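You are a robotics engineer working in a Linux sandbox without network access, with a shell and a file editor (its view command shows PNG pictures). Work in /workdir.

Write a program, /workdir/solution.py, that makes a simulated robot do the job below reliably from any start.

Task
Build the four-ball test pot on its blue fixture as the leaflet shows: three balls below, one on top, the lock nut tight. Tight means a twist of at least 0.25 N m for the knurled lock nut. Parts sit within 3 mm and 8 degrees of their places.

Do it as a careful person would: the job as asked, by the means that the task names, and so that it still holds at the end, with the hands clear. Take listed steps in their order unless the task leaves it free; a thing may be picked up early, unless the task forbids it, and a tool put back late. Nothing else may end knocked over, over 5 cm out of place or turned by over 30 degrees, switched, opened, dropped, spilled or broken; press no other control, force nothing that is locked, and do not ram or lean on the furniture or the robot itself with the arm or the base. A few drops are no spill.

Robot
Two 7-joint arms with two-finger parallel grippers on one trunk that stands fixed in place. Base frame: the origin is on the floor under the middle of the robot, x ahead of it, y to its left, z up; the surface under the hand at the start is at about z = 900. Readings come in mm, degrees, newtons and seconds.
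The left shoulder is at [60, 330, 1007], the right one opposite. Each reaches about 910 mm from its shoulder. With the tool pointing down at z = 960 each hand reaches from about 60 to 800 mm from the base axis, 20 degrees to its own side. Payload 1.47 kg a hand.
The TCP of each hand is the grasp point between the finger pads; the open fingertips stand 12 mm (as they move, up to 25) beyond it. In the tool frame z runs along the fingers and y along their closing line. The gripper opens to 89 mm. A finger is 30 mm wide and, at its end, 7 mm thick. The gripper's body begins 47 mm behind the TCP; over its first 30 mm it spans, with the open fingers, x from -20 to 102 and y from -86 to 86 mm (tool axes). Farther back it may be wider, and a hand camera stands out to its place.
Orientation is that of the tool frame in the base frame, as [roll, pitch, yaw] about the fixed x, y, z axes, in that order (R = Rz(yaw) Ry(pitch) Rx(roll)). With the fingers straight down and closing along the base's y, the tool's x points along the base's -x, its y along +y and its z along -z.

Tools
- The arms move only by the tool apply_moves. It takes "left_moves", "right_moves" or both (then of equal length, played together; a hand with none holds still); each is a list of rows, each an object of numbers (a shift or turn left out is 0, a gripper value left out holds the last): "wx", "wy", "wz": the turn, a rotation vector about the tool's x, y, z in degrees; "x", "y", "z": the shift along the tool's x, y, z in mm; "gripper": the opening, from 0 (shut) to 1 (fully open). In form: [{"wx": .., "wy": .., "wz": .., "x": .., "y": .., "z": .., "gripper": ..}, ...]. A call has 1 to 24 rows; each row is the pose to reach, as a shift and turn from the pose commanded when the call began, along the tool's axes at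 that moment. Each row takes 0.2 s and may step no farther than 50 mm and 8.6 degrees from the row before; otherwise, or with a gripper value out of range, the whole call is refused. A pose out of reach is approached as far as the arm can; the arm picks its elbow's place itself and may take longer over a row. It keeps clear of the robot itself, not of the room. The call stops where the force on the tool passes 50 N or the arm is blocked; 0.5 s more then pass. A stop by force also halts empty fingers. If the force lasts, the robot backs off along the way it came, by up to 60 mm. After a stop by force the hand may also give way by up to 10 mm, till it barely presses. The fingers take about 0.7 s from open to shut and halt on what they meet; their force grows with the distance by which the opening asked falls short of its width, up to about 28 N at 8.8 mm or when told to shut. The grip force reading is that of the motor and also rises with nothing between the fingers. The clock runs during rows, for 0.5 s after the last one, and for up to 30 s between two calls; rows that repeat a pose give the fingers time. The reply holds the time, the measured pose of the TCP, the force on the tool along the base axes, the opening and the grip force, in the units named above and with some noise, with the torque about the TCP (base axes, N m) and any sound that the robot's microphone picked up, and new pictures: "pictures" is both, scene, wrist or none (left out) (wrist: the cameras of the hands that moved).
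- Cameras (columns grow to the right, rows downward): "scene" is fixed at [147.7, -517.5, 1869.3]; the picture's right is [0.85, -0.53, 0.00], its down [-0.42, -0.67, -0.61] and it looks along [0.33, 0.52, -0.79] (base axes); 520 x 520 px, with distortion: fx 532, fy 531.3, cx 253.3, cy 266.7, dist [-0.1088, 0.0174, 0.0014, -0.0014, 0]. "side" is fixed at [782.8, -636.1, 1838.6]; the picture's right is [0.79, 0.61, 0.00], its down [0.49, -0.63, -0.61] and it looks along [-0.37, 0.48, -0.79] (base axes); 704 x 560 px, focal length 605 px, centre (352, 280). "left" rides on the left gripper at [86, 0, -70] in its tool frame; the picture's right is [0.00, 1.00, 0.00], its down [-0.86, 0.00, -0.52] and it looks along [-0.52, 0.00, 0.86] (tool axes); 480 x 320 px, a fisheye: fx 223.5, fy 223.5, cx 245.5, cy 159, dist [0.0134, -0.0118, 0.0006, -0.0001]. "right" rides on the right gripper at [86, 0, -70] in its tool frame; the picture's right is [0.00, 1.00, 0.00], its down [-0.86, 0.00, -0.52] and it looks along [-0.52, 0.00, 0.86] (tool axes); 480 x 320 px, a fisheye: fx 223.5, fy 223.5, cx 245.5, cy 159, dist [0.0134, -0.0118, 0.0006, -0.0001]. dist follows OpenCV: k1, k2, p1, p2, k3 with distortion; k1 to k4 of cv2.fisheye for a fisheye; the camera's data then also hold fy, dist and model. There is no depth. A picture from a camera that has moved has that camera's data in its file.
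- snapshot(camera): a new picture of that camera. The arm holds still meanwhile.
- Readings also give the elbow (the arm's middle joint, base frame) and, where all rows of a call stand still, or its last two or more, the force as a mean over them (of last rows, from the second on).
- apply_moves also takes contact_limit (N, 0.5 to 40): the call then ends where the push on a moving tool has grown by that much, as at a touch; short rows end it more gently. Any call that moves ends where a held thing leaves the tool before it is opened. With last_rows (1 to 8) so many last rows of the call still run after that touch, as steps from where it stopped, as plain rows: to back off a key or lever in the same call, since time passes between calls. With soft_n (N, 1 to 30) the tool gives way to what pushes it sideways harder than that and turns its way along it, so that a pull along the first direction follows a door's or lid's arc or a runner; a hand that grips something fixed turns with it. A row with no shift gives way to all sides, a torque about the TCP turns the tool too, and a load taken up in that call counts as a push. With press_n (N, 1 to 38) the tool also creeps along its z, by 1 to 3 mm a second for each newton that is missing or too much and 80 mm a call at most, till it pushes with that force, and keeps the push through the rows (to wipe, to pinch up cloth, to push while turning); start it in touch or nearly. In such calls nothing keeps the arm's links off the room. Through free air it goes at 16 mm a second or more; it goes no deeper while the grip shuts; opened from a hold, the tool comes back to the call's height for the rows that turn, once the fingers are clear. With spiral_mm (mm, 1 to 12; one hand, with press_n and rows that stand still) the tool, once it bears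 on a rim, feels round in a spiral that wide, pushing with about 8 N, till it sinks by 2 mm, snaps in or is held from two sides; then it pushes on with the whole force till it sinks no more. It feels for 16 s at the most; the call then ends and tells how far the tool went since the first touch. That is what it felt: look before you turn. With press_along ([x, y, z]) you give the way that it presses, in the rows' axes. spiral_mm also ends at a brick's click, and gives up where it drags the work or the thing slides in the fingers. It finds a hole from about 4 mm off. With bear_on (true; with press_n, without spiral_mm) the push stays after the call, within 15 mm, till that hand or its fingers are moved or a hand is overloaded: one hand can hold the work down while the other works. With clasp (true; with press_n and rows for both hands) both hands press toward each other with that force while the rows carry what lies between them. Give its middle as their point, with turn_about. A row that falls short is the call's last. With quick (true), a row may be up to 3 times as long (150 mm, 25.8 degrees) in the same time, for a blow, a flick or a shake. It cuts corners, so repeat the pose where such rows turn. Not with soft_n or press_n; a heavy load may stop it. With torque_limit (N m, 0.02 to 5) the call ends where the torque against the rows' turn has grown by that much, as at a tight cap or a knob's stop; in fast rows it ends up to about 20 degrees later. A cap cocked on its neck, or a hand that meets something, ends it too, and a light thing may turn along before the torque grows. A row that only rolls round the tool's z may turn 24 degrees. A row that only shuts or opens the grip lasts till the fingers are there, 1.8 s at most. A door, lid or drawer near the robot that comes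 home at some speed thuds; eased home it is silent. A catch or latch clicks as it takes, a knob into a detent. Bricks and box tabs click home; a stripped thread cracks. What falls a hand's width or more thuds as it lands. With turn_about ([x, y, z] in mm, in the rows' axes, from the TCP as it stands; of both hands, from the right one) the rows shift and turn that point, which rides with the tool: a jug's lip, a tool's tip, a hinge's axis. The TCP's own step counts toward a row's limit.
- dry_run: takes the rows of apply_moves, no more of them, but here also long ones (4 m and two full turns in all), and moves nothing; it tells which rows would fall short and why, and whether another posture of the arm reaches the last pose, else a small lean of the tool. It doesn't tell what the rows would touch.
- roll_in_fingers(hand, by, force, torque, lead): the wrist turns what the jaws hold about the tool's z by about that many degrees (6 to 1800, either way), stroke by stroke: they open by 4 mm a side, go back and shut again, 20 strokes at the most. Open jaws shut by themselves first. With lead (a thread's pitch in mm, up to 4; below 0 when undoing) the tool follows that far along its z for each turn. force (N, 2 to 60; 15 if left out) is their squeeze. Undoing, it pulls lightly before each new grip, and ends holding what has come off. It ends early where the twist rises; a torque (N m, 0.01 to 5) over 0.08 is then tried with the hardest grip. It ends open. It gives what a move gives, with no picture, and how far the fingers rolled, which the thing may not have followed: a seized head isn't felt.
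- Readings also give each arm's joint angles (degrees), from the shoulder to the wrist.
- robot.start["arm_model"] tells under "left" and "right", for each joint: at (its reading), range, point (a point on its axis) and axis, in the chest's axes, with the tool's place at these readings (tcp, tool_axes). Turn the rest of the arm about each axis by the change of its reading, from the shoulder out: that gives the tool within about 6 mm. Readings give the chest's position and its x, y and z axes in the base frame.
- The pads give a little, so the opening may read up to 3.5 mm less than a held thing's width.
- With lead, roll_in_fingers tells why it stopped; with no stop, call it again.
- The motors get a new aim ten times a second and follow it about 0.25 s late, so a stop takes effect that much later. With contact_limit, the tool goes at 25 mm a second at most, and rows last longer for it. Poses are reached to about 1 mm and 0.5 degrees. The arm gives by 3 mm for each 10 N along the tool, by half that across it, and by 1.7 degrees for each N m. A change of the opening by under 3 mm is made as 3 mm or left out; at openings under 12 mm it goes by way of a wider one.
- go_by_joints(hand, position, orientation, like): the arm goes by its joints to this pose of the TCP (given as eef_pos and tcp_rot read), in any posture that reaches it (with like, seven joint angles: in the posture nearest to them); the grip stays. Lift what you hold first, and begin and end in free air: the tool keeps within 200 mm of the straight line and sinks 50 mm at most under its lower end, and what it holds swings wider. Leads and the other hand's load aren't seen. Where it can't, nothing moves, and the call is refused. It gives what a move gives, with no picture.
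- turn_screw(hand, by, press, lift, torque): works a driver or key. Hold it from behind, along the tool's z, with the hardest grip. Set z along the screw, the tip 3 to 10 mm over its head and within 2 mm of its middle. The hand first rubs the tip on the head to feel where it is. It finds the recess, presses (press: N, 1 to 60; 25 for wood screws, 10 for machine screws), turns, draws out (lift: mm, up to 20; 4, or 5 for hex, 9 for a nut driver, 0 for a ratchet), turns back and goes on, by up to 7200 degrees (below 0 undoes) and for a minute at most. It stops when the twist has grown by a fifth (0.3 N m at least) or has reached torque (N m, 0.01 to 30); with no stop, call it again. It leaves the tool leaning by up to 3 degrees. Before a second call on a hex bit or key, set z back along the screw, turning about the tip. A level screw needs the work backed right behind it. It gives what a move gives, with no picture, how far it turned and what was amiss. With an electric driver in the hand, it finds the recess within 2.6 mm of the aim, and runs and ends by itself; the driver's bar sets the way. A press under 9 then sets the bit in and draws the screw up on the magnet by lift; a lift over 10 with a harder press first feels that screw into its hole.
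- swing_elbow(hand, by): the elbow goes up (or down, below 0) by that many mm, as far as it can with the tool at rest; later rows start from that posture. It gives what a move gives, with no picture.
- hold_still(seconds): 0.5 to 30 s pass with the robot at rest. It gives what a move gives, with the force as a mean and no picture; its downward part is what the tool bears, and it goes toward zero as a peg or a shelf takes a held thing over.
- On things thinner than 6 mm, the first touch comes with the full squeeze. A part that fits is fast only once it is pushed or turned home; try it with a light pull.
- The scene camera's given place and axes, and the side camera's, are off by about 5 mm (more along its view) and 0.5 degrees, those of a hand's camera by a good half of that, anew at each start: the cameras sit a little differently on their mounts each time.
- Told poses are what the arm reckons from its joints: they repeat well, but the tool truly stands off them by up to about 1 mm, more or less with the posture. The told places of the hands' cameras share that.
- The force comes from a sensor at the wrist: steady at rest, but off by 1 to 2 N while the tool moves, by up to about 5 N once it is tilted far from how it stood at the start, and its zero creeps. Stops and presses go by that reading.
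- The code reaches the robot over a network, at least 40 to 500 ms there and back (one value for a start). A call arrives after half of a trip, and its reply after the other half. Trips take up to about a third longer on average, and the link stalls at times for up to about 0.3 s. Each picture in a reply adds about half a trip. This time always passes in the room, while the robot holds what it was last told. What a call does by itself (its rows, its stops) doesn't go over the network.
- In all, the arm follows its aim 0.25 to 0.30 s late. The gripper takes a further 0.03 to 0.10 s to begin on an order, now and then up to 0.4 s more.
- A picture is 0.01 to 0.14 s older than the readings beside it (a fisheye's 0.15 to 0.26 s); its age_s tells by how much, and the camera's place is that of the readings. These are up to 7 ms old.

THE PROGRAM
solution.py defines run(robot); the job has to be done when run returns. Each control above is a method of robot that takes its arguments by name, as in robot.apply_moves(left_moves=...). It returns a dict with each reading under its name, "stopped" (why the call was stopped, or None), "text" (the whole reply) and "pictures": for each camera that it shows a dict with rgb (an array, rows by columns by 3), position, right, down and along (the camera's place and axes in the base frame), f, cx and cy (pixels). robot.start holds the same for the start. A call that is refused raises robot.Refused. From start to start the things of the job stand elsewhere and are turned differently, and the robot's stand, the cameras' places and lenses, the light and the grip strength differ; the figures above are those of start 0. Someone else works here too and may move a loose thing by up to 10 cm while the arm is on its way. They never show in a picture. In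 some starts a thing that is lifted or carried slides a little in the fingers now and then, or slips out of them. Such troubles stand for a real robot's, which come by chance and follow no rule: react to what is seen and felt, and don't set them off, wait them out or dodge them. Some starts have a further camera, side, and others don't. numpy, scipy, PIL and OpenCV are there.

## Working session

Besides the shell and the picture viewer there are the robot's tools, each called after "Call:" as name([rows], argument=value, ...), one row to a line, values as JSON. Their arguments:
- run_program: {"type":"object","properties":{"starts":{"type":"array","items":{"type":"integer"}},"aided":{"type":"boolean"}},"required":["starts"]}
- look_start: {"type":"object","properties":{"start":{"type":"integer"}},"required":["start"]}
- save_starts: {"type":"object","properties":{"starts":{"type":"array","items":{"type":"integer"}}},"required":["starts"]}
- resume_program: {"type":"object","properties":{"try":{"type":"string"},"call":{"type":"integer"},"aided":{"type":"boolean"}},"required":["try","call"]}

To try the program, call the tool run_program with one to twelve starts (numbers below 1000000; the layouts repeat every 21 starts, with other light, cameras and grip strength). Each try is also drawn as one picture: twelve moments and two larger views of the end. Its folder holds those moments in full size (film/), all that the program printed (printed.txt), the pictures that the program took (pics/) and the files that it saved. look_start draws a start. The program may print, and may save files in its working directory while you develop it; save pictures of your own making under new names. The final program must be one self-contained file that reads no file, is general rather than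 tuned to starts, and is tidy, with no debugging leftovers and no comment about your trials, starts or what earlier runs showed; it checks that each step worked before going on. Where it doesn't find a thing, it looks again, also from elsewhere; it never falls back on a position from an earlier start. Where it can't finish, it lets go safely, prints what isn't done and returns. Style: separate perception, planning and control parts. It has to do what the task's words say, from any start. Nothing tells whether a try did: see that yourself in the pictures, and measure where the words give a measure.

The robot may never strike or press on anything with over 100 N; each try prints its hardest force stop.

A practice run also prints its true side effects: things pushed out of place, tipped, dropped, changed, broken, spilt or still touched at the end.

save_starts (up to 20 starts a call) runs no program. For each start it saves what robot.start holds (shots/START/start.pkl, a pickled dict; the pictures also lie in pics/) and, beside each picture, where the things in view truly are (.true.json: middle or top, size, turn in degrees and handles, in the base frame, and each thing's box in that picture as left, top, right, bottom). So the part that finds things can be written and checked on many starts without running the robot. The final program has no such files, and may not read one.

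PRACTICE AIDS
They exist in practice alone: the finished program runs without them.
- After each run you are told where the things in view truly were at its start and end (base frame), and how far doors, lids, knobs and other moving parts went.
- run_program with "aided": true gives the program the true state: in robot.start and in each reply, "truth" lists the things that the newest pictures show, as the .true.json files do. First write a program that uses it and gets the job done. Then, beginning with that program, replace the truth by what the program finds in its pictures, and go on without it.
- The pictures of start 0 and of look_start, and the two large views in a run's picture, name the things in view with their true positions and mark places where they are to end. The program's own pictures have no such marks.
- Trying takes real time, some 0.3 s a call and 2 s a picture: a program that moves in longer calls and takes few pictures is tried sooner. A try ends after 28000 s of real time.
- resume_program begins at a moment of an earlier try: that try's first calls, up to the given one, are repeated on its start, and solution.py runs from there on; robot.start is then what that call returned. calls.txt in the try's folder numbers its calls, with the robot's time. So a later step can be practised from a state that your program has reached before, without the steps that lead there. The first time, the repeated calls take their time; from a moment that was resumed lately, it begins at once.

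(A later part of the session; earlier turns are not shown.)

View /workdir/v/ih.png

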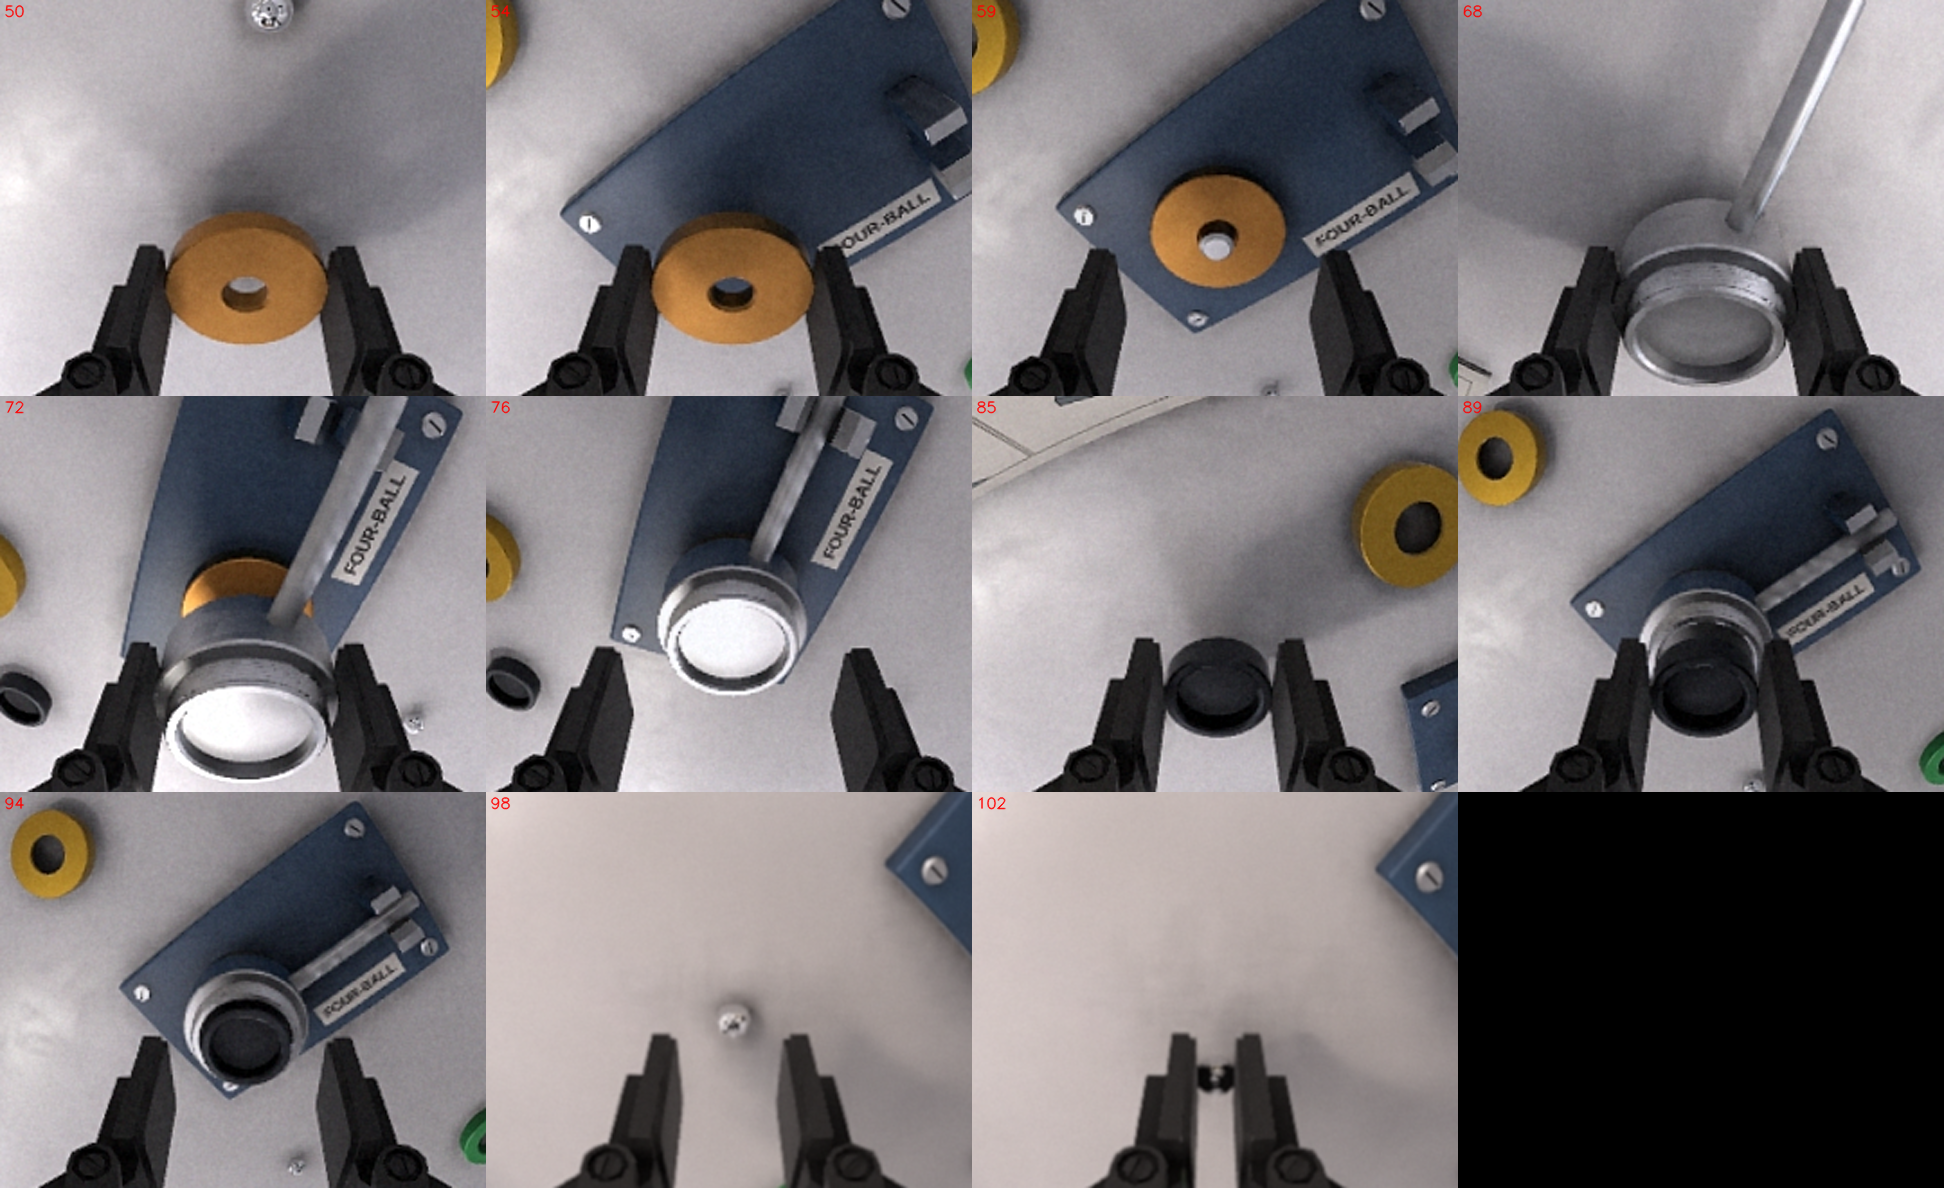

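```bash
cd /workdir; ls; wc -l src/*; cat src/a_catalogue.py src/b_camera.py
```

```text
__pycache__
dev
lay.py
pics
runs
shots
solution.py
src
start0
v
  177 src/a_catalogue.py
  139 src/b_camera.py
  175 src/c_search.py
  204 src/d_fit.py
  165 src/e_scene.py
  197 src/f_plan.py
  117 src/g_grasp.py
  113 src/h_control.py
  173 src/i_job.py
 1460 total
"""Builds the four-ball test pot on its blue fixture.

The file has five parts: the catalogue (shapes of the kit and of the hand), perception
(pictures to places), planning (places to hand poses), control (hand poses to robot calls)
and the job (the leaflet's steps, each one checked).  Units: mm, degrees, newtons.
"""
from copy import copy
from dataclasses import dataclass, field, replace
from functools import lru_cache
from itertools import product

import cv2
import numpy as np
from scipy import ndimage
from scipy.optimize import least_squares
from scipy.spatial.transform import Rotation

# ======================================================================================
# Catalogue
# ======================================================================================

HANDS = ("left", "right")
TABLE_Z = 900.0
WORK_AREA = ((200.0, -620.0), (1000.0, 620.0))


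@dataclass(frozen=True)
class Kind:
    """A part of the kit.  Its frame has the origin in the middle of its foot and z up."""
    name: str
    outline: tuple          # (radius, height) round its section, foot first, then outside, then bore
    faces: tuple = ()       # (colour, inner radius, outer radius, height) of faces seen from above
    rims: tuple = ()        # (radius, height) of the edges that mark it from above
    grip_height: float = 2  # of the fingertips above its foot

    @property
    def radius(self):
        return max(r for r, _ in self.outline)

    @property
    def height(self):
        return max(z for _, z in self.outline)


BALL_R = 6.35
DISC = Kind("thrust disc", ((25, 0), (25, 8.5), (6.7, 8.5), (6.7, 0)),
            (("bronze", 9, 23, 9),), ((25, 8), (6.8, 8)))
POT = Kind("ball pot", ((27, 0), (27, 21.6), (22.5, 22), (22.5, 31.6), (18.6, 31.6), (18.6, 26), (0, 26)),
           (("plain", 0, 25, 28),), ((27, 21), (22.5, 31), (18.6, 31), (18.6, 26)), 6)
CUP = Kind("ball cup", ((18, 0), (18, 11.5), (14, 11.5), (14, 3), (0, 3)),
           (("black", 0, 16, 8),), ((18, 8),), 7)
RING = Kind("clamp ring", ((22, 0), (22, 10.7), (9.5, 10.7), (14, 0)),
            (("brass", 11.5, 20, 11),), ((22, 10), (9.5, 10.5)))
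NUT = Kind("lock nut", ((29, 0), (29, 25.5), (14.5, 26), (14.5, 35.5), (10.6, 35.5), (10.6, 20), (23, 20), (23, 0)),
           (("plain", 17, 27, 26), ("shade", 0, 8, 32)), ((29, 25), (14.5, 35), (10.6, 35)), 6)
COLLAR = Kind("splash collar", ((27, 0), (27, 11.6), (15, 11.6), (15, 0)),
              (("green", 17, 25, 12),), ((27, 11), (15, 11)))
CHUCK = Kind("ball chuck", ((10, 0), (10, 33.6), (6, 34), (6, 45.7), (0, 45.7)),
             (("black", 0, 7, 8), ("black", 0, 7, 20)), ((10, 33), (6, 45.5)), 21)
BALL = Kind("test ball", ((BALL_R, 0), (BALL_R, 2 * BALL_R), (0, 2 * BALL_R)), grip_height=2.5)
TURNED_PARTS = (COLLAR, DISC, RING, CUP, CHUCK, NUT, POT)

HANDLE_R, HANDLE_Z, HANDLE_END = 4.0, 11.0, 92.0

# The fixture's frame has its origin on the table under the pin and x toward the two posts.
PLATE = (-47.3, 99.4, -44.4, 44.4)
PLATE_H = 11.6
LABEL = (22.8, 73.6, -38.15, -25.55)
SCREWS, SCREW_R, SCREW_H = tuple(product((-38.55, 90.1), (-35.2, 35.2))), 4.45, 1.4
PIN_R, PIN_H = 6.05, 14.5
POSTS, POSTS_H = (73.0, 89.0, -15.0, 15.0), 46.0
BOARD, BOARD_PLATE_H = (-75.0, 75.0, -22.0, 22.0), 9.0
BOARD_SEATS, BOARD_H = (-61.0, 61.0, -7.0, 7.0), 16.0


@dataclass(frozen=True)
class Step:
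    """A step of the leaflet: a part and its seat in the fixture's frame."""
    kind: Kind
    seat: tuple             # where its foot ends
    entry: float            # the height of the rim that its foot has to pass
    drop: float = 0.0       # how far above its seat the fingers have to let go


STEPS = (Step(DISC, (0, 0, 11.8), 26.5), Step(POT, (0, 0, 20.8), 37), Step(CUP, (0, 0, 46.8), 53),
         Step(BALL, (0, 7.4, 49.8), 63, 11), Step(BALL, (-6.4, -3.7, 49.8), 63, 11), Step(BALL, (6.4, -3.7, 49.8), 63, 11),
         Step(RING, (0, 0, 59), 63), Step(BALL, (0, 0, 60.2), 71, 9), Step(NUT, (0, 0, 49), 73),
         Step(COLLAR, (0, 0, 75), 86), Step(CHUCK, (0, 0, 68), 88))

# The leaflet's frame has its origin in the middle of its lower edge and y away from the reader.
LEAFLET_WIDTH, LEAFLET_LENGTH, LEAFLET_FOOT, LEAFLET_LEAN = 420.0, 304.0, 193.0, 30.0
LEAFLET_MARKS = (("green", -150, 52, 12), ("green", 38, 70, 8), ("green", 135, 43, 13), ("warm", -50, 140, 10),
                 ("blue", 58, 26, 10), ("blue", 175, 57, 8), ("blue", 115, 25, 7), ("blue", -165, 230, 12),
                 ("paper", -100, 50, 12), ("paper", -5, 45, 8), ("paper", 80, 68, 10), ("paper", -185, 60, 10))

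CAMERA_AT = np.array([86.0, 0.0, -70.0])    # in the tool frame
CAMERA_LEAN = 31.1
FULL_GAP = 89.0
FINGER_HALF_WIDTH = 15.0


def fingertip(gap):
    """How far the fingertips stand beyond the TCP: they swing on links 55 mm long."""
    return float(np.sqrt(55.0 ** 2 - ((gap - 18.0) / 2) ** 2) - 30.0)


def hand_boxes(gap):
    """The hand as boxes (x0, x1, y0, y1, z0, z1) in the tool frame; the fingers come first."""
    tip, inner = fingertip(gap), gap / 2
    finger = ((-15, 15, inner, inner + 7.5, tip - 16, tip), (-16, 16, inner, inner + 12, tip - 50, tip - 16),
              (-10, 10, inner, inner + 22, tip - 62, tip - 38), (-10, 10, max(inner - 20, 0), inner + 42, -75, tip - 56))
    boxes = [box for x0, x1, y0, y1, z0, z1 in finger for box in ((x0, x1, y0, y1, z0, z1), (x0, x1, -y1, -y0, z0, z1))]
    return boxes + [(-24, 24, -52, 52, -70, -47), (-38, 38, -55, 55, -160, -70), (-64, -30, -25, 25, -115, -65),
                    (68, 104, -18, 18, -95, -55), (38, 70, -8, 8, -130, -80), (-48, 48, -48, 48, -290, -160)]


def wrap(angle):
    return (angle + 180.0) % 360.0 - 180.0


def heading(vector):
    return float(np.degrees(np.arctan2(vector[1], vector[0])))


def toward(angle):
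    """Level unit vector(s) for an angle about z."""
    angle = np.radians(angle)
    return np.stack([np.cos(angle), np.sin(angle), 0 * angle], -1)


def turn_z(angle):
    return Rotation.from_euler("z", angle, degrees=True).as_matrix()


def corners(box):
    return np.array(list(product(box[0:2], box[2:4], box[4:6])), float)


@dataclass(eq=False)
class Frame:
    """A place and an orientation in the base frame."""
    at: np.ndarray
    axes: np.ndarray = field(default_factory=lambda: np.eye(3))

    @classmethod
    def level(cls, x, y, z=TABLE_Z, yaw=0.0):
        return cls(np.array([x, y, z], float), turn_z(yaw))

    @property
    def yaw(self):
        return heading(self.axes[:, 0])

    @property
    def tilt(self):
        return float(np.degrees(np.arccos(np.clip(self.axes[2, 2], -1, 1))))

    def place(self, points):
        return np.asarray(points, float) @ self.axes.T + self.at

    def local(self, points):
        return (np.asarray(points, float) - self.at) @ self.axes

    def carry(self, inner):
        return Frame(self.place(inner.at), self.axes @ inner.axes)

    def inverse(self):
        return Frame(-self.at @ self.axes, self.axes.T)

    def shifted(self, shift):
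        return Frame(self.at + np.asarray(shift, float), self.axes)

    def raised(self, height):
        return self.shifted((0, 0, height))

    def distance(self, other):
        return float(np.linalg.norm(self.at[:2] - other.at[:2]))


# ======================================================================================
# Perception: pictures
# ======================================================================================

class View:
    """One picture of a hand camera, with its geometry and its colours measured against the table's."""

    def __init__(self, picture, hand, tool, gap, mount):
        self.hand, self.tool, self.gap, self.mount = hand, tool, gap, mount
        self.rgb = picture["rgb"].astype(np.float32)
        axes = np.array([picture["right"], picture["down"], picture["along"]]).T
        self.told = Frame(np.array(picture["position"], float), Rotation.from_matrix(axes).as_matrix())
        self.focal = np.array([picture["f"], picture.get("fy", picture["f"])])
        self.centre = np.array([picture["cx"], picture["cy"]])
        self.dist = np.array(picture["dist"], float)
        rows, cols = np.indices(self.rgb.shape[:2])
        self.pixels = np.stack([cols, rows], -1).astype(np.float32)
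        self.clear = np.linalg.norm((self.pixels - self.centre) / self.focal, axis=-1) < 1.02
        self.clear[:3], self.clear[-3:], self.clear[:, :3], self.clear[:, -3:] = False, False, False, False
        self.hide_hand()
        self._measure_colours()

    @property
    def camera(self):
        """The camera's frame: the told one, put right by the mount error (shift, turn) found so far."""
        turn = Rotation.from_rotvec(self.mount[3:], degrees=True).as_matrix()
        return self.told.carry(Frame(self.mount[:3], turn))

    def remounted(self, mount):
        """This view as it would be with another mount error; None leaves it as it is."""
        if mount is None:
            return self
        view = copy(self)
        view.mount = mount
        return view

    def _stretch(self, angle):
        square, k = angle * angle, self.dist
        return 1 + square * (k[0] + square * (k[1] + square * (k[2] + square * k[3])))

    def project(self, points):
        local = self.camera.local(points)
        off_axis = np.hypot(local[..., 0], local[..., 1]) + 1e-9
        angle = np.minimum(np.arctan2(off_axis, local[..., 2]), 1.5)
        return self.centre + self.focal * local[..., :2] * (angle * self._stretch(angle) / off_axis)[..., None]

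    def rays(self, pixels):
        flat = (np.asarray(pixels, float) - self.centre) / self.focal
        angle = bent = np.linalg.norm(flat, axis=-1) + 1e-9
        for _ in range(4):
            angle = bent / self._stretch(angle)
        local = np.concatenate([flat * (np.sin(angle) / bent)[..., None], np.cos(angle)[..., None]], -1)
        return local @ self.camera.axes.T

    def on_level(self, pixels, z):
        """Where the rays through these pixels meet the level z."""
        rays, eye = self.rays(pixels), self.camera.at
        return eye + rays * ((z - eye[2]) / np.minimum(rays[..., 2], -1e-3))[..., None]

    def scale(self, points):
        """Pixels per mm at these points."""
        return self.focal[0] / np.linalg.norm(points - self.camera.at, axis=-1)

    @staticmethod
    def sample(image, pixels):
        """Bilinear samples of an image at pixels of any array shape; zero outside."""
        shape = pixels.shape[:-1]
        flat = pixels.reshape(-1, 2).astype(np.float32)
        padded = np.concatenate([flat, np.zeros((1024 - len(flat) % 1024, 2), np.float32)]).reshape(-1, 1024, 2)
        return warp(image, padded).reshape(-1, *image.shape[2:])[:len(flat)].reshape(shape + image.shape[2:])

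    def sees(self, points):
        return self.sample(self.clear, self.project(points)) > 0.99

    def hide(self, points, margin=2):
        """Masks out what the convex body with these corners covers."""
        share = np.linspace(0, 1, 12)[:, None, None, None]
        skin = (points[None, :, None] * share + points[None, None] * (1 - share)).reshape(-1, 3)
        rays = self.camera.local(skin)
        skin = skin[rays[:, 2] > 0.2 * np.linalg.norm(rays, axis=1)]
        if len(skin) > 2:
            cover = np.zeros(self.clear.shape, np.uint8)
            cv2.fillConvexPoly(cover, cv2.convexHull(np.round(self.project(skin)).astype(np.int32)), 1)
            self.clear &= cv2.dilate(cover, np.ones((2 * margin + 1,) * 2, np.uint8)) == 0

    def hide_hand(self):
        for box in hand_boxes(self.gap)[:8]:
            self.hide(self.tool.place(corners(box)), 2 if self.mount.any() else 8)
        self.clear[-22:] = False

    def _measure_colours(self):
        logs = np.log(cv2.GaussianBlur(self.rgb, (0, 0), 0.7) + 8)
        light = logs.mean(-1)
        table = self.clear & (light > np.percentile(light[self.clear], 40))
        logs -= np.median(logs[table], axis=0)
        red, green, blue = np.moveaxis(logs, -1, 0)
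        self.light = logs.mean(-1)
        self.warmth, self.greenness = red - blue, green - (red + blue) / 2
        grey = np.log(self.rgb.mean(-1) + 8)
        self.mottle = np.abs(cv2.GaussianBlur(grey, (0, 0), 0.7) - cv2.GaussianBlur(grey, (0, 0), 1.6))
        self.exposure = float(np.median(self.rgb[table]))
        self.edge_field = edge_field(self.rgb, 0.025 * self.exposure, 1)

    def colour(self, name):
        """How much each pixel, from 0 to 1, has this colour."""
        light, warmth, greenness = self.light, self.warmth, self.greenness
        neutral = lambda: ramp(np.abs(warmth), 0.3, 0.15) * ramp(np.abs(greenness), 0.15, 0.07)
        return {
            "green": lambda: ramp(greenness - 0.35 * np.maximum(warmth, 0), 0.1, 0.3),
            "warm": lambda: ramp(warmth, 0.25, 0.6),
            "bronze": lambda: ramp(warmth, 0.25, 0.6) * (0.5 + 0.5 * ramp(greenness - 0.22 * warmth, 0.04, -0.04)),
            "brass": lambda: ramp(warmth, 0.25, 0.6) * (0.5 + 0.5 * ramp(greenness - 0.22 * warmth, -0.04, 0.04)),
            "blue": lambda: ramp(warmth, -0.2, -0.36) * ramp(greenness, 0.2, 0.1),
            "slate": lambda: ramp(light, -0.3, -0.6) * ramp(warmth, -0.08, -0.16) * ramp(warmth, -0.42, -0.3),
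            "black": lambda: ramp(light, -0.8, -1.25) * ramp(np.abs(warmth), 0.35, 0.22),
            "shade": lambda: ramp(light, -0.6, -1.1),
            "plain": lambda: neutral() * ramp(light, -1.3, -0.95),
            "paper": lambda: neutral() * ramp(light, -0.8, -0.5),
        }[name]()


def warp(image, pixels):
    return cv2.remap(image.astype(np.float32, copy=False), pixels, None, cv2.INTER_LINEAR)


def edge_field(image, floor, thinning):
    """Edges as doubled-angle vectors (x is the column), of length near 1 on any crest steeper than floor."""
    image = cv2.GaussianBlur(image, (0, 0), 0.7)
    along_x, along_y = (cv2.Sobel(image, -1, *order, scale=1 / 8) for order in ((1, 0), (0, 1)))
    xx, yy, xy = (cv2.transform(a * b, np.full((1, 3), 1 / 3))
                  for a, b in ((along_x, along_x), (along_y, along_y), (along_x, along_y)))
    crest = cv2.dilate(xx + yy, np.ones((2 * thinning + 1,) * 2, np.uint8)) + floor ** 2
    return np.dstack([xx - yy, 2 * xy]) / crest[..., None]


def ramp(values, zero, one):
    return np.clip((values - zero) / (one - zero), 0, 1)
```

```bash
cd /workdir; cat src/c_search.py src/d_fit.py
```

```text
# ======================================================================================
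# Perception: searching the table
# ======================================================================================

class Chart:
    """A level grid on which several views vote; only what stands at the asked height adds up."""

    def __init__(self, views, low, high, step):
        self.views, self.low, self.step = views, np.array(low, float), step
        self.shape = tuple(int(np.ceil((b - a) / step / 4)) * 4 for a, b in zip(low, high))
        self._levels, self._maps = {}, {}

    @classmethod
    def around(cls, views, at, reach, step=0.8):
        return cls(views, np.array(at[:2]) - reach, np.array(at[:2]) + reach, step)

    def xy(self, index):
        return self.low + np.asarray(index, float) * self.step

    def points(self, z):
        return np.dstack([self.xy(np.moveaxis(np.indices(self.shape), 0, -1)), np.full(self.shape, z)])

    def _level(self, z):
        """For each view: its pixel under each cell, its scale there and how much its vote counts."""
        if z not in self._levels:
            rough = np.moveaxis(np.indices((self.shape[0] // 4 + 2, self.shape[1] // 4 + 2)), 0, -1) * 4 - 2.5
            points = np.dstack([self.xy(rough), np.full(rough.shape[:2], z)])
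            grow = lambda a: cv2.resize(a.astype(np.float32), None, fx=4, fy=4)[4:-4, 4:-4]
            layers = []
            for view in self.views:
                pixels, scale = grow(view.project(points)), view.scale(points)
                steep = (view.camera.at[2] - z) * scale / view.focal[0]
                seen = warp(view.clear, pixels) > 0.99
                if seen.any():
                    layers.append((view, pixels, grow(scale), seen * grow(scale ** 2 * np.maximum(steep, 0) ** 2)))
            self._levels = {z: layers}
        return self._levels[z]

    def vote(self, name, z, measure, doubt=0.02):
        """The weighted mean over the views of measure(view, pixels, scale); doubt is the weight of a vote for nothing."""
        if (name, z) not in self._maps:
            total, weights = np.zeros(self.shape + (1,), np.float32), np.full(self.shape, doubt, np.float32)
            for view, pixels, scale, weight in self._level(z):
                total = total + np.atleast_3d(measure(view, pixels, scale)) * weight[..., None]
                weights += weight
            self._maps[name, z] = np.squeeze(total / weights[..., None])
        return self._maps[name, z]

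    def colour(self, name, z):
        return self.vote(name, round(z), lambda view, pixels, _: warp(view.colour(name), pixels))

    def _edge_field(self, view, pixels, _):
        return edge_field(warp(view.rgb, pixels), 0.025 * view.exposure * self.step, int(round(1.5 / self.step)))

    def _offsets(self, reach):
        half = int(np.ceil(reach / self.step)) + 1
        return (np.indices((2 * half + 1,) * 2) - half) * self.step

    def rim(self, radius, z):
        """How much of a level circle of this size shows round each cell."""
        edges = self.vote("edges", round(z), self._edge_field)
        x, y = self._offsets(radius + 2)
        band = np.exp(-0.5 * ((np.hypot(x, y) - radius) / 0.7) ** 2)
        angle = 2 * np.arctan2(x, y)
        return sum(cv2.filter2D(edges[..., i], -1, band * wave / band.sum(), borderType=cv2.BORDER_CONSTANT)
                   for i, wave in enumerate((np.cos(angle), np.sin(angle))))

    def patch(self, votes, inside, reach):
        """The mean of the votes over a shape, given as inside(x, y), round each cell."""
        kernel = inside(*self._offsets(reach)).astype(np.float32)
        return cv2.filter2D(votes, -1, kernel / kernel.sum(), borderType=cv2.BORDER_CONSTANT)

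    def band(self, votes, inner, outer):
        return self.patch(votes, lambda x, y: (np.hypot(x, y) >= inner) & (np.hypot(x, y) <= outer), outer)

    def peaks(self, score, count, apart):
        """The best few places, as (score, x, y)."""
        score, found = score.copy(), []
        for _ in range(count):
            index = np.unravel_index(np.argmax(score), score.shape)
            found.append((float(score[index]), *self.xy(index)))
            cv2.circle(score, (int(index[1]), int(index[0])), int(apart / self.step), -1.0, -1)
        return found


def in_box(box, yaw, grow=0.0):
    """inside(x, y) for a rectangle (x0, x1, y0, y1) turned by yaw."""
    cos, sin, _ = toward(yaw)

    def inside(x, y):
        u, v = cos * x + sin * y, cos * y - sin * x
        return (u >= box[0] - grow) & (u <= box[1] + grow) & (v >= box[2] - grow) & (v <= box[3] + grow)
    return inside


def best_turned(chart, score_at, yaws):
    """The best (score, frame) of score_at(yaw), a map over the chart."""
    score, x, y, yaw = max((*chart.peaks(score_at(yaw), 1, 1)[0], yaw) for yaw in yaws)
    return score, Frame.level(x, y, TABLE_Z, yaw)


def search_slab(chart, box, colour, z, mark=None):
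    """A flat slab of one colour; mark is a light patch on it that tells its ends apart."""
    votes, paper, reach = chart.colour(colour, z), chart.colour("paper", z), np.abs(box).max() + 30

    def score_at(yaw):
        slab, margin = in_box(box, yaw), in_box(box, yaw, 10)
        score = chart.patch(votes, slab, reach) - chart.patch(votes, lambda x, y: margin(x, y) & ~slab(x, y), reach)
        return score * (0.6 + 0.4 * chart.patch(paper, in_box(mark, yaw), reach)) if mark else score

    _, rough = best_turned(chart, score_at, np.arange(-180, 180 if mark else 0, 12))
    return best_turned(chart, score_at, rough.yaw + np.arange(-8, 9, 2))


def search_fixture(views):
    return search_slab(Chart(views, *WORK_AREA, 3.0), PLATE, "blue", TABLE_Z + PLATE_H, LABEL)


def search_board(views):
    return search_slab(Chart(views, *WORK_AREA, 3.0), BOARD, "slate", TABLE_Z + 10)


def leaflet_point(across, up):
    lean = np.radians(LEAFLET_LEAN)
    return np.array([across, up * np.sin(lean), up * np.cos(lean)])


def leaflet_corners():
    ends = (-LEAFLET_WIDTH / 2, LEAFLET_WIDTH / 2)
    return np.array([point for u in ends
                     for point in (leaflet_point(u, 0), leaflet_point(u, LEAFLET_LENGTH), (u, LEAFLET_FOOT, 0))])


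def search_leaflet(views):
    """The stand with the leaflet, by the coloured drawings on its lower rows."""
    chart, marks = Chart(views, (400, -700), (1200, 700), 3.0), []
    for colour, across, up, radius in LEAFLET_MARKS:
        point = leaflet_point(across, up)
        votes = chart.band(chart.colour(colour, TABLE_Z + point[2]), 0, radius)
        marks.append((votes * (0.3 if colour == "paper" else 1), point))

    def score_at(yaw):
        moved = (ndimage.shift(votes, -np.round(turn_z(yaw) @ point / chart.step)[:2], order=0) for votes, point in marks)
        return sum(np.sqrt(np.maximum(votes, 0)) for votes in moved) / len(marks)

    _, rough = best_turned(chart, score_at, np.arange(-150, -29, 5))
    return best_turned(chart, score_at, rough.yaw + np.arange(-4, 5))


def part_votes(chart, kind, base):
    """How well an upright part with its foot at the height base fits each cell."""
    rims = np.mean([np.maximum(chart.rim(r, base + z), 0) for r, z in kind.rims], axis=0)
    colours = np.mean([chart.band(chart.colour(colour, base + z), inner, outer)
                       for colour, inner, outer, z in kind.faces], axis=0)
    return rims * colours



def ball_votes(chart, base):
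    """How well a ball lying at the height base fits each cell.

    A mirror ball shows the room as a mottled, colourless patch a little above its middle, lighter than its shade.
    """
    ways = toward(np.arange(0, 360, 30))[:, :2].astype(np.float32)

    def evidence(view, pixels, scale):
        around = lambda image, far, some: [warp(image, pixels + (far * BALL_R * scale)[..., None] * way) for way in some]
        looks = np.dstack([view.light, np.sqrt(view.mottle), np.hypot(view.warmth, 2 * view.greenness)])
        light, mottle, colour = cv2.split(sum(around(looks, 0.6, ways[::2]) + around(looks, 0.3, ways[1::4])) / 9)
        lighter = sum(np.tanh((light - shade) / 0.12) for shade in around(view.light, 1.25, ways)) / len(ways)
        rougher = mottle - np.sqrt(np.median(around(view.mottle, 1.9, ways[:10:2]), axis=0))
        return ramp(lighter, 0, 1) * np.tanh(np.maximum(rougher, 0) / 0.12) * ramp(light, -0.6, -0.35) * ramp(colour, 0.22, 0.1)

    return cv2.GaussianBlur(chart.vote("ball", base + 1.35 * BALL_R, evidence, 0.3), (0, 0), 1.0 / chart.step)

# ======================================================================================
# Perception: fitting shapes to edges
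# ======================================================================================

@dataclass
class Edges:
    """Points on a shape's visible edges with their directions; sign is +1 where the left is lighter."""
    points: np.ndarray
    tangents: np.ndarray
    signs: np.ndarray

    @classmethod
    def circle(cls, centre, radius, count, sign=0):
        angles = np.arange(count) * 360 / count
        return cls(np.array(centre, float) + radius * toward(angles), toward(angles + 90), np.full(count, sign))

    @classmethod
    def line(cls, start, end, count, sign=0):
        start, span = np.array(start, float), np.subtract(end, start)
        points = start + np.linspace(0.1, 0.9, count)[:, None] * span
        return cls(points, np.tile(span / np.linalg.norm(span), (count, 1)), np.full(count, sign))

    @classmethod
    def join(cls, parts):
        return cls(*(np.concatenate([getattr(part, name) for part in parts]) for name in ("points", "tangents", "signs")))

    def only(self, keep):
        return Edges(self.points[keep], self.tangents[keep], self.signs[keep])


def in_solid(kind, points):
    """Which points, in the part's frame, lie inside its material."""
    radius, height = np.hypot(points[..., 0], points[..., 1]), points[..., 2]
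    if kind is BALL:
        return np.hypot(radius, height - BALL_R) < BALL_R
    outline = list(kind.outline) + ([(0, 0)] if kind.outline[-1][0] == 0 else [])
    inside = np.zeros(radius.shape, bool)
    for (r0, z0), (r1, z1) in zip(outline, outline[1:] + outline[:1]):
        if z0 != z1:
            inside ^= ((z0 > height) != (z1 > height)) & (radius < r0 + (height - z0) * (r1 - r0) / (z1 - z0))
    return inside


def sight_lines(points, eye):
    rays = eye - points
    steps = np.geomspace(1.0, 90.0, 36)[:, None]
    return points[:, None] + steps * (rays / np.linalg.norm(rays, axis=1, keepdims=True))[:, None]


def ball_edges(eye):
    centre = np.array([0, 0, BALL_R])
    sight = (eye - centre) / np.linalg.norm(eye - centre)
    first = np.cross(sight, (0.6, 0.8, 0))
    first /= np.linalg.norm(first)
    basis, flat = np.array([first, np.cross(sight, first), sight]), Edges.circle((0, 0, 0), BALL_R, 40)
    return Edges(centre + flat.points @ basis, flat.tangents @ basis, flat.signs)


def part_edges(kind, eye):
    """The edges of a part that show to an eye at this place in the part's frame."""
    if kind is BALL:
        return ball_edges(eye)
    parts = [Edges.circle((0, 0, z), r, int(24 + 2 * r)) for r, z in kind.outline if r > 0]
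    for (r0, z0), (r1, z1) in zip(kind.outline, kind.outline[1:]):
        if r0 == r1 and z1 > z0 and np.hypot(*eye[:2]) > r0 + 0.15 * abs(eye[2]):
            for side in (-1, 1):
                foot = r0 * toward(heading(eye) + side * np.degrees(np.arccos(r0 / np.hypot(*eye[:2]))))
                parts.append(Edges.line(foot + (0, 0, z0), foot + (0, 0, z1), int((z1 - z0) / 2)))
    edges = Edges.join(parts)
    return edges.only(~in_solid(kind, sight_lines(edges.points, eye)).any(1))


def fixture_edges(eye):
    def round_box(box):
        ring = [(box[0], box[2]), (box[1], box[2]), (box[1], box[3]), (box[0], box[3])]
        return zip(ring, ring[1:] + ring[:1])

    facing = (eye[1] < PLATE[2], eye[0] > PLATE[1], eye[1] > PLATE[3], eye[0] < PLATE[0])
    parts = [Edges.line((*a, z), (*b, z), 24, -1) for (a, b), z in zip(round_box(PLATE), np.where(facing, 0, PLATE_H))]
    parts += [Edges.line((*a, PLATE_H), (*b, PLATE_H), count, 1) for (a, b), count in zip(round_box(LABEL), (20, 8) * 2)]
    parts += [Edges.circle((*screw, PLATE_H + SCREW_H), SCREW_R, 12, 1) for screw in SCREWS]
    return Edges.join(parts + [Edges.circle((0, 0, PLATE_H + PIN_H), PIN_R, 20, 1)])


def visible_edges(view, shape, frame, hiders=()):
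    """The shape's edges that are in the picture and not behind a hider, a (kind, frame)."""
    eye = view.camera.at
    edges = fixture_edges(frame.local(eye)) if shape is PLATE else part_edges(shape, frame.local(eye))
    edges = edges.only(view.sees(frame.place(edges.points)))
    for kind, place in hiders:
        edges = edges.only(~in_solid(kind, place.local(sight_lines(frame.place(edges.points), eye))).any(1))
    return edges


def in_picture(view, edges, frame):
    """Pixels of the edge points, and unit normals there that point to their left."""
    pixels = view.project(frame.place(edges.points))
    along = view.project(frame.place(edges.points + 0.2 * edges.tangents)) - pixels
    along /= np.linalg.norm(along, axis=-1, keepdims=True) + 1e-9
    return pixels, np.stack([along[..., 1], -along[..., 0]], -1)


def edge_support(view, edges, frame, shifts=np.zeros((1, 3))):
    """For each shift of the frame and each point: the evidence, up to 1, of an edge in the right direction."""
    _, normals = in_picture(view, edges, frame)
    doubled = np.stack([normals[:, 0] ** 2 - normals[:, 1] ** 2, 2 * normals[:, 0] * normals[:, 1]], -1)
    found = view.sample(view.edge_field, view.project(frame.place(edges.points) + shifts[:, None]))
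    return np.maximum((found * doubled).sum(-1), 0)


def support(views, shape, frame, shifts=np.zeros((1, 3)), hiders=()):
    """The share, from 0 to 1, of the shape's edges that the views bear out; near views count more."""
    total, count = np.zeros(len(shifts)), 4.0
    for view in views:
        edges, weight = visible_edges(view, shape, frame, hiders), view.scale(frame.at) ** 2
        if len(edges.points):
            total += weight * edge_support(view, edges, frame, shifts).sum(-1)
            count += weight * len(edges.points)
    return total / count


def level_shifts(reach, step):
    steps = np.arange(-round(reach / step), round(reach / step) + 1) * step
    return np.array([(x, y, 0) for x in steps for y in steps if np.hypot(x, y) <= reach + 1e-6])


def match_edges(view, edges, frame, window):
    """Pairs each edge point with the steepest step across it, within window pixels."""
    pixels, normals = in_picture(view, edges, frame)
    offsets = np.arange(-window - 1, window + 1.01, 0.25)
    across = pixels[:, None] + offsets[:, None] * normals[:, None]
    sideways = 0.7 * normals[:, None, ::-1] * (1, -1)
    profile = sum(view.sample(view.rgb, across + side * sideways) for side in (-1, 0, 1)) / 3
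    slope = (profile[:, 6:] - profile[:, :-6]) / 1.5
    signs = edges.signs[:, None]
    slope = np.where(signs == 0, np.sqrt((slope ** 2).mean(-1)), signs * slope.mean(-1))
    best, each = np.clip(slope.argmax(1), 1, slope.shape[1] - 2), np.arange(len(pixels))
    before, peak, after = (slope[each, best + k] for k in (-1, 0, 1))
    offset = offsets[best + 3] + 0.25 * np.clip(0.5 * (before - after) / (before - 2 * peak + after - 1e-9), -1, 1)
    good = (peak > 0.025 * view.exposure) & (peak >= before) & (peak >= after)
    return edges.points[good], (pixels + offset[:, None] * normals)[good], normals[good]


def align(views, shape, frame_of, start, slack, windows, hiders=(), mount_of=lambda values: None):
    """Adjusts values, each free by about its slack, till the shape at frame_of(values) lies on the edges."""
    start = values = np.array(start, float)
    for window in windows:
        frame, matches = frame_of(values), []
        for view in views:
            view = view.remounted(mount_of(values))
            edges = visible_edges(view, shape, frame, hiders)
            if len(edges.points):
                matches.append((view, *match_edges(view, edges, frame, window)))

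        def misses(trial):
            place, mount = frame_of(trial), mount_of(trial)
            off = np.concatenate([((view.remounted(mount).project(place.place(points)) - pixels) * normals).sum(1)
                                  for view, points, pixels, normals in matches] + [[]])
            soft = max(0.5, window / 5)
            return np.concatenate([soft * np.sign(off) * np.sqrt(np.log1p((off / soft) ** 2)), 0.5 * (trial - start) / slack])

        values = least_squares(misses, values, max_nfev=12).x
    return values


def views_of(views, at, count):
    """The views that show this place best."""
    around = np.asarray(at) + 12 * toward(np.arange(0, 360, 45))
    merit = [view.sees(around).mean() ** 2 * view.scale(np.asarray(at)) for view in views]
    return [views[i] for i in np.argsort(merit)[::-1][:count] if merit[i] > 0.1]


def with_handle(views, frame, reach=180.0):
    """The pot's frame turned, by reach at most, to where its handle shows as a ribbon of lengthwise edges."""
    turns, total = np.arange(-reach, reach, 0.5), 0.0
    along = toward(turns)[:, None, None]
    for view in views:
        across = np.cross(along, frame.local(view.camera.at) - 60 * along - (0, 0, HANDLE_Z))
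        across /= np.linalg.norm(across, axis=-1, keepdims=True)
        points = (np.linspace(36, HANDLE_END - 3, 14)[:, None, None] * along
                  + np.linspace(-HANDLE_R, HANDLE_R, 9)[:, None] * across + (0, 0, HANDLE_Z))
        edges = Edges(points.reshape(-1, 3), np.broadcast_to(along, points.shape).reshape(-1, 3), None)
        found = edge_support(view, edges, frame)[0] * view.sees(frame.place(edges.points))
        total = total + found.reshape(len(turns), -1).sum(1) * view.scale(frame.at) ** 2
    return Frame(frame.at, frame.axes @ turn_z(turns[np.argmax(ndimage.gaussian_filter1d(total + 0 * turns, 1.0))]))


def fit_upright(views, kind, guess, reach, hiders=()):
    """The frame of an upright part within reach of the guess, and how well the views bear it out."""
    shifts = level_shifts(reach, 0.8)
    frame = guess.shifted(shifts[np.argmax(support(views, kind, guess, shifts, hiders))])
    frame_of = lambda values: frame.shifted((*values, 0))
    frame = frame_of(align(views, kind, frame_of, (0, 0), 2.0, (2.0, 1.5), hiders))
    return frame, float(support(views, kind, frame, hiders=hiders)[0])


def calibrate(views, fixture):
    """One hand's mount error, and the fixture's frame as that arm reckons, from its views of the fixture."""
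    frame_of = lambda v: Frame.level(*v[6:])
    start, slack = (*np.zeros(6), *fixture.at, fixture.yaw), np.array([3, 3, 3, 0.3, 0.3, 0.3, 10, 10, 0.3, 5]) / 8
    values = align(views, PLATE, frame_of, start, slack, (10, 7, 5, 3, 2, 1.5), mount_of=lambda v: v[:6])
    return values[:6], frame_of(values)
```

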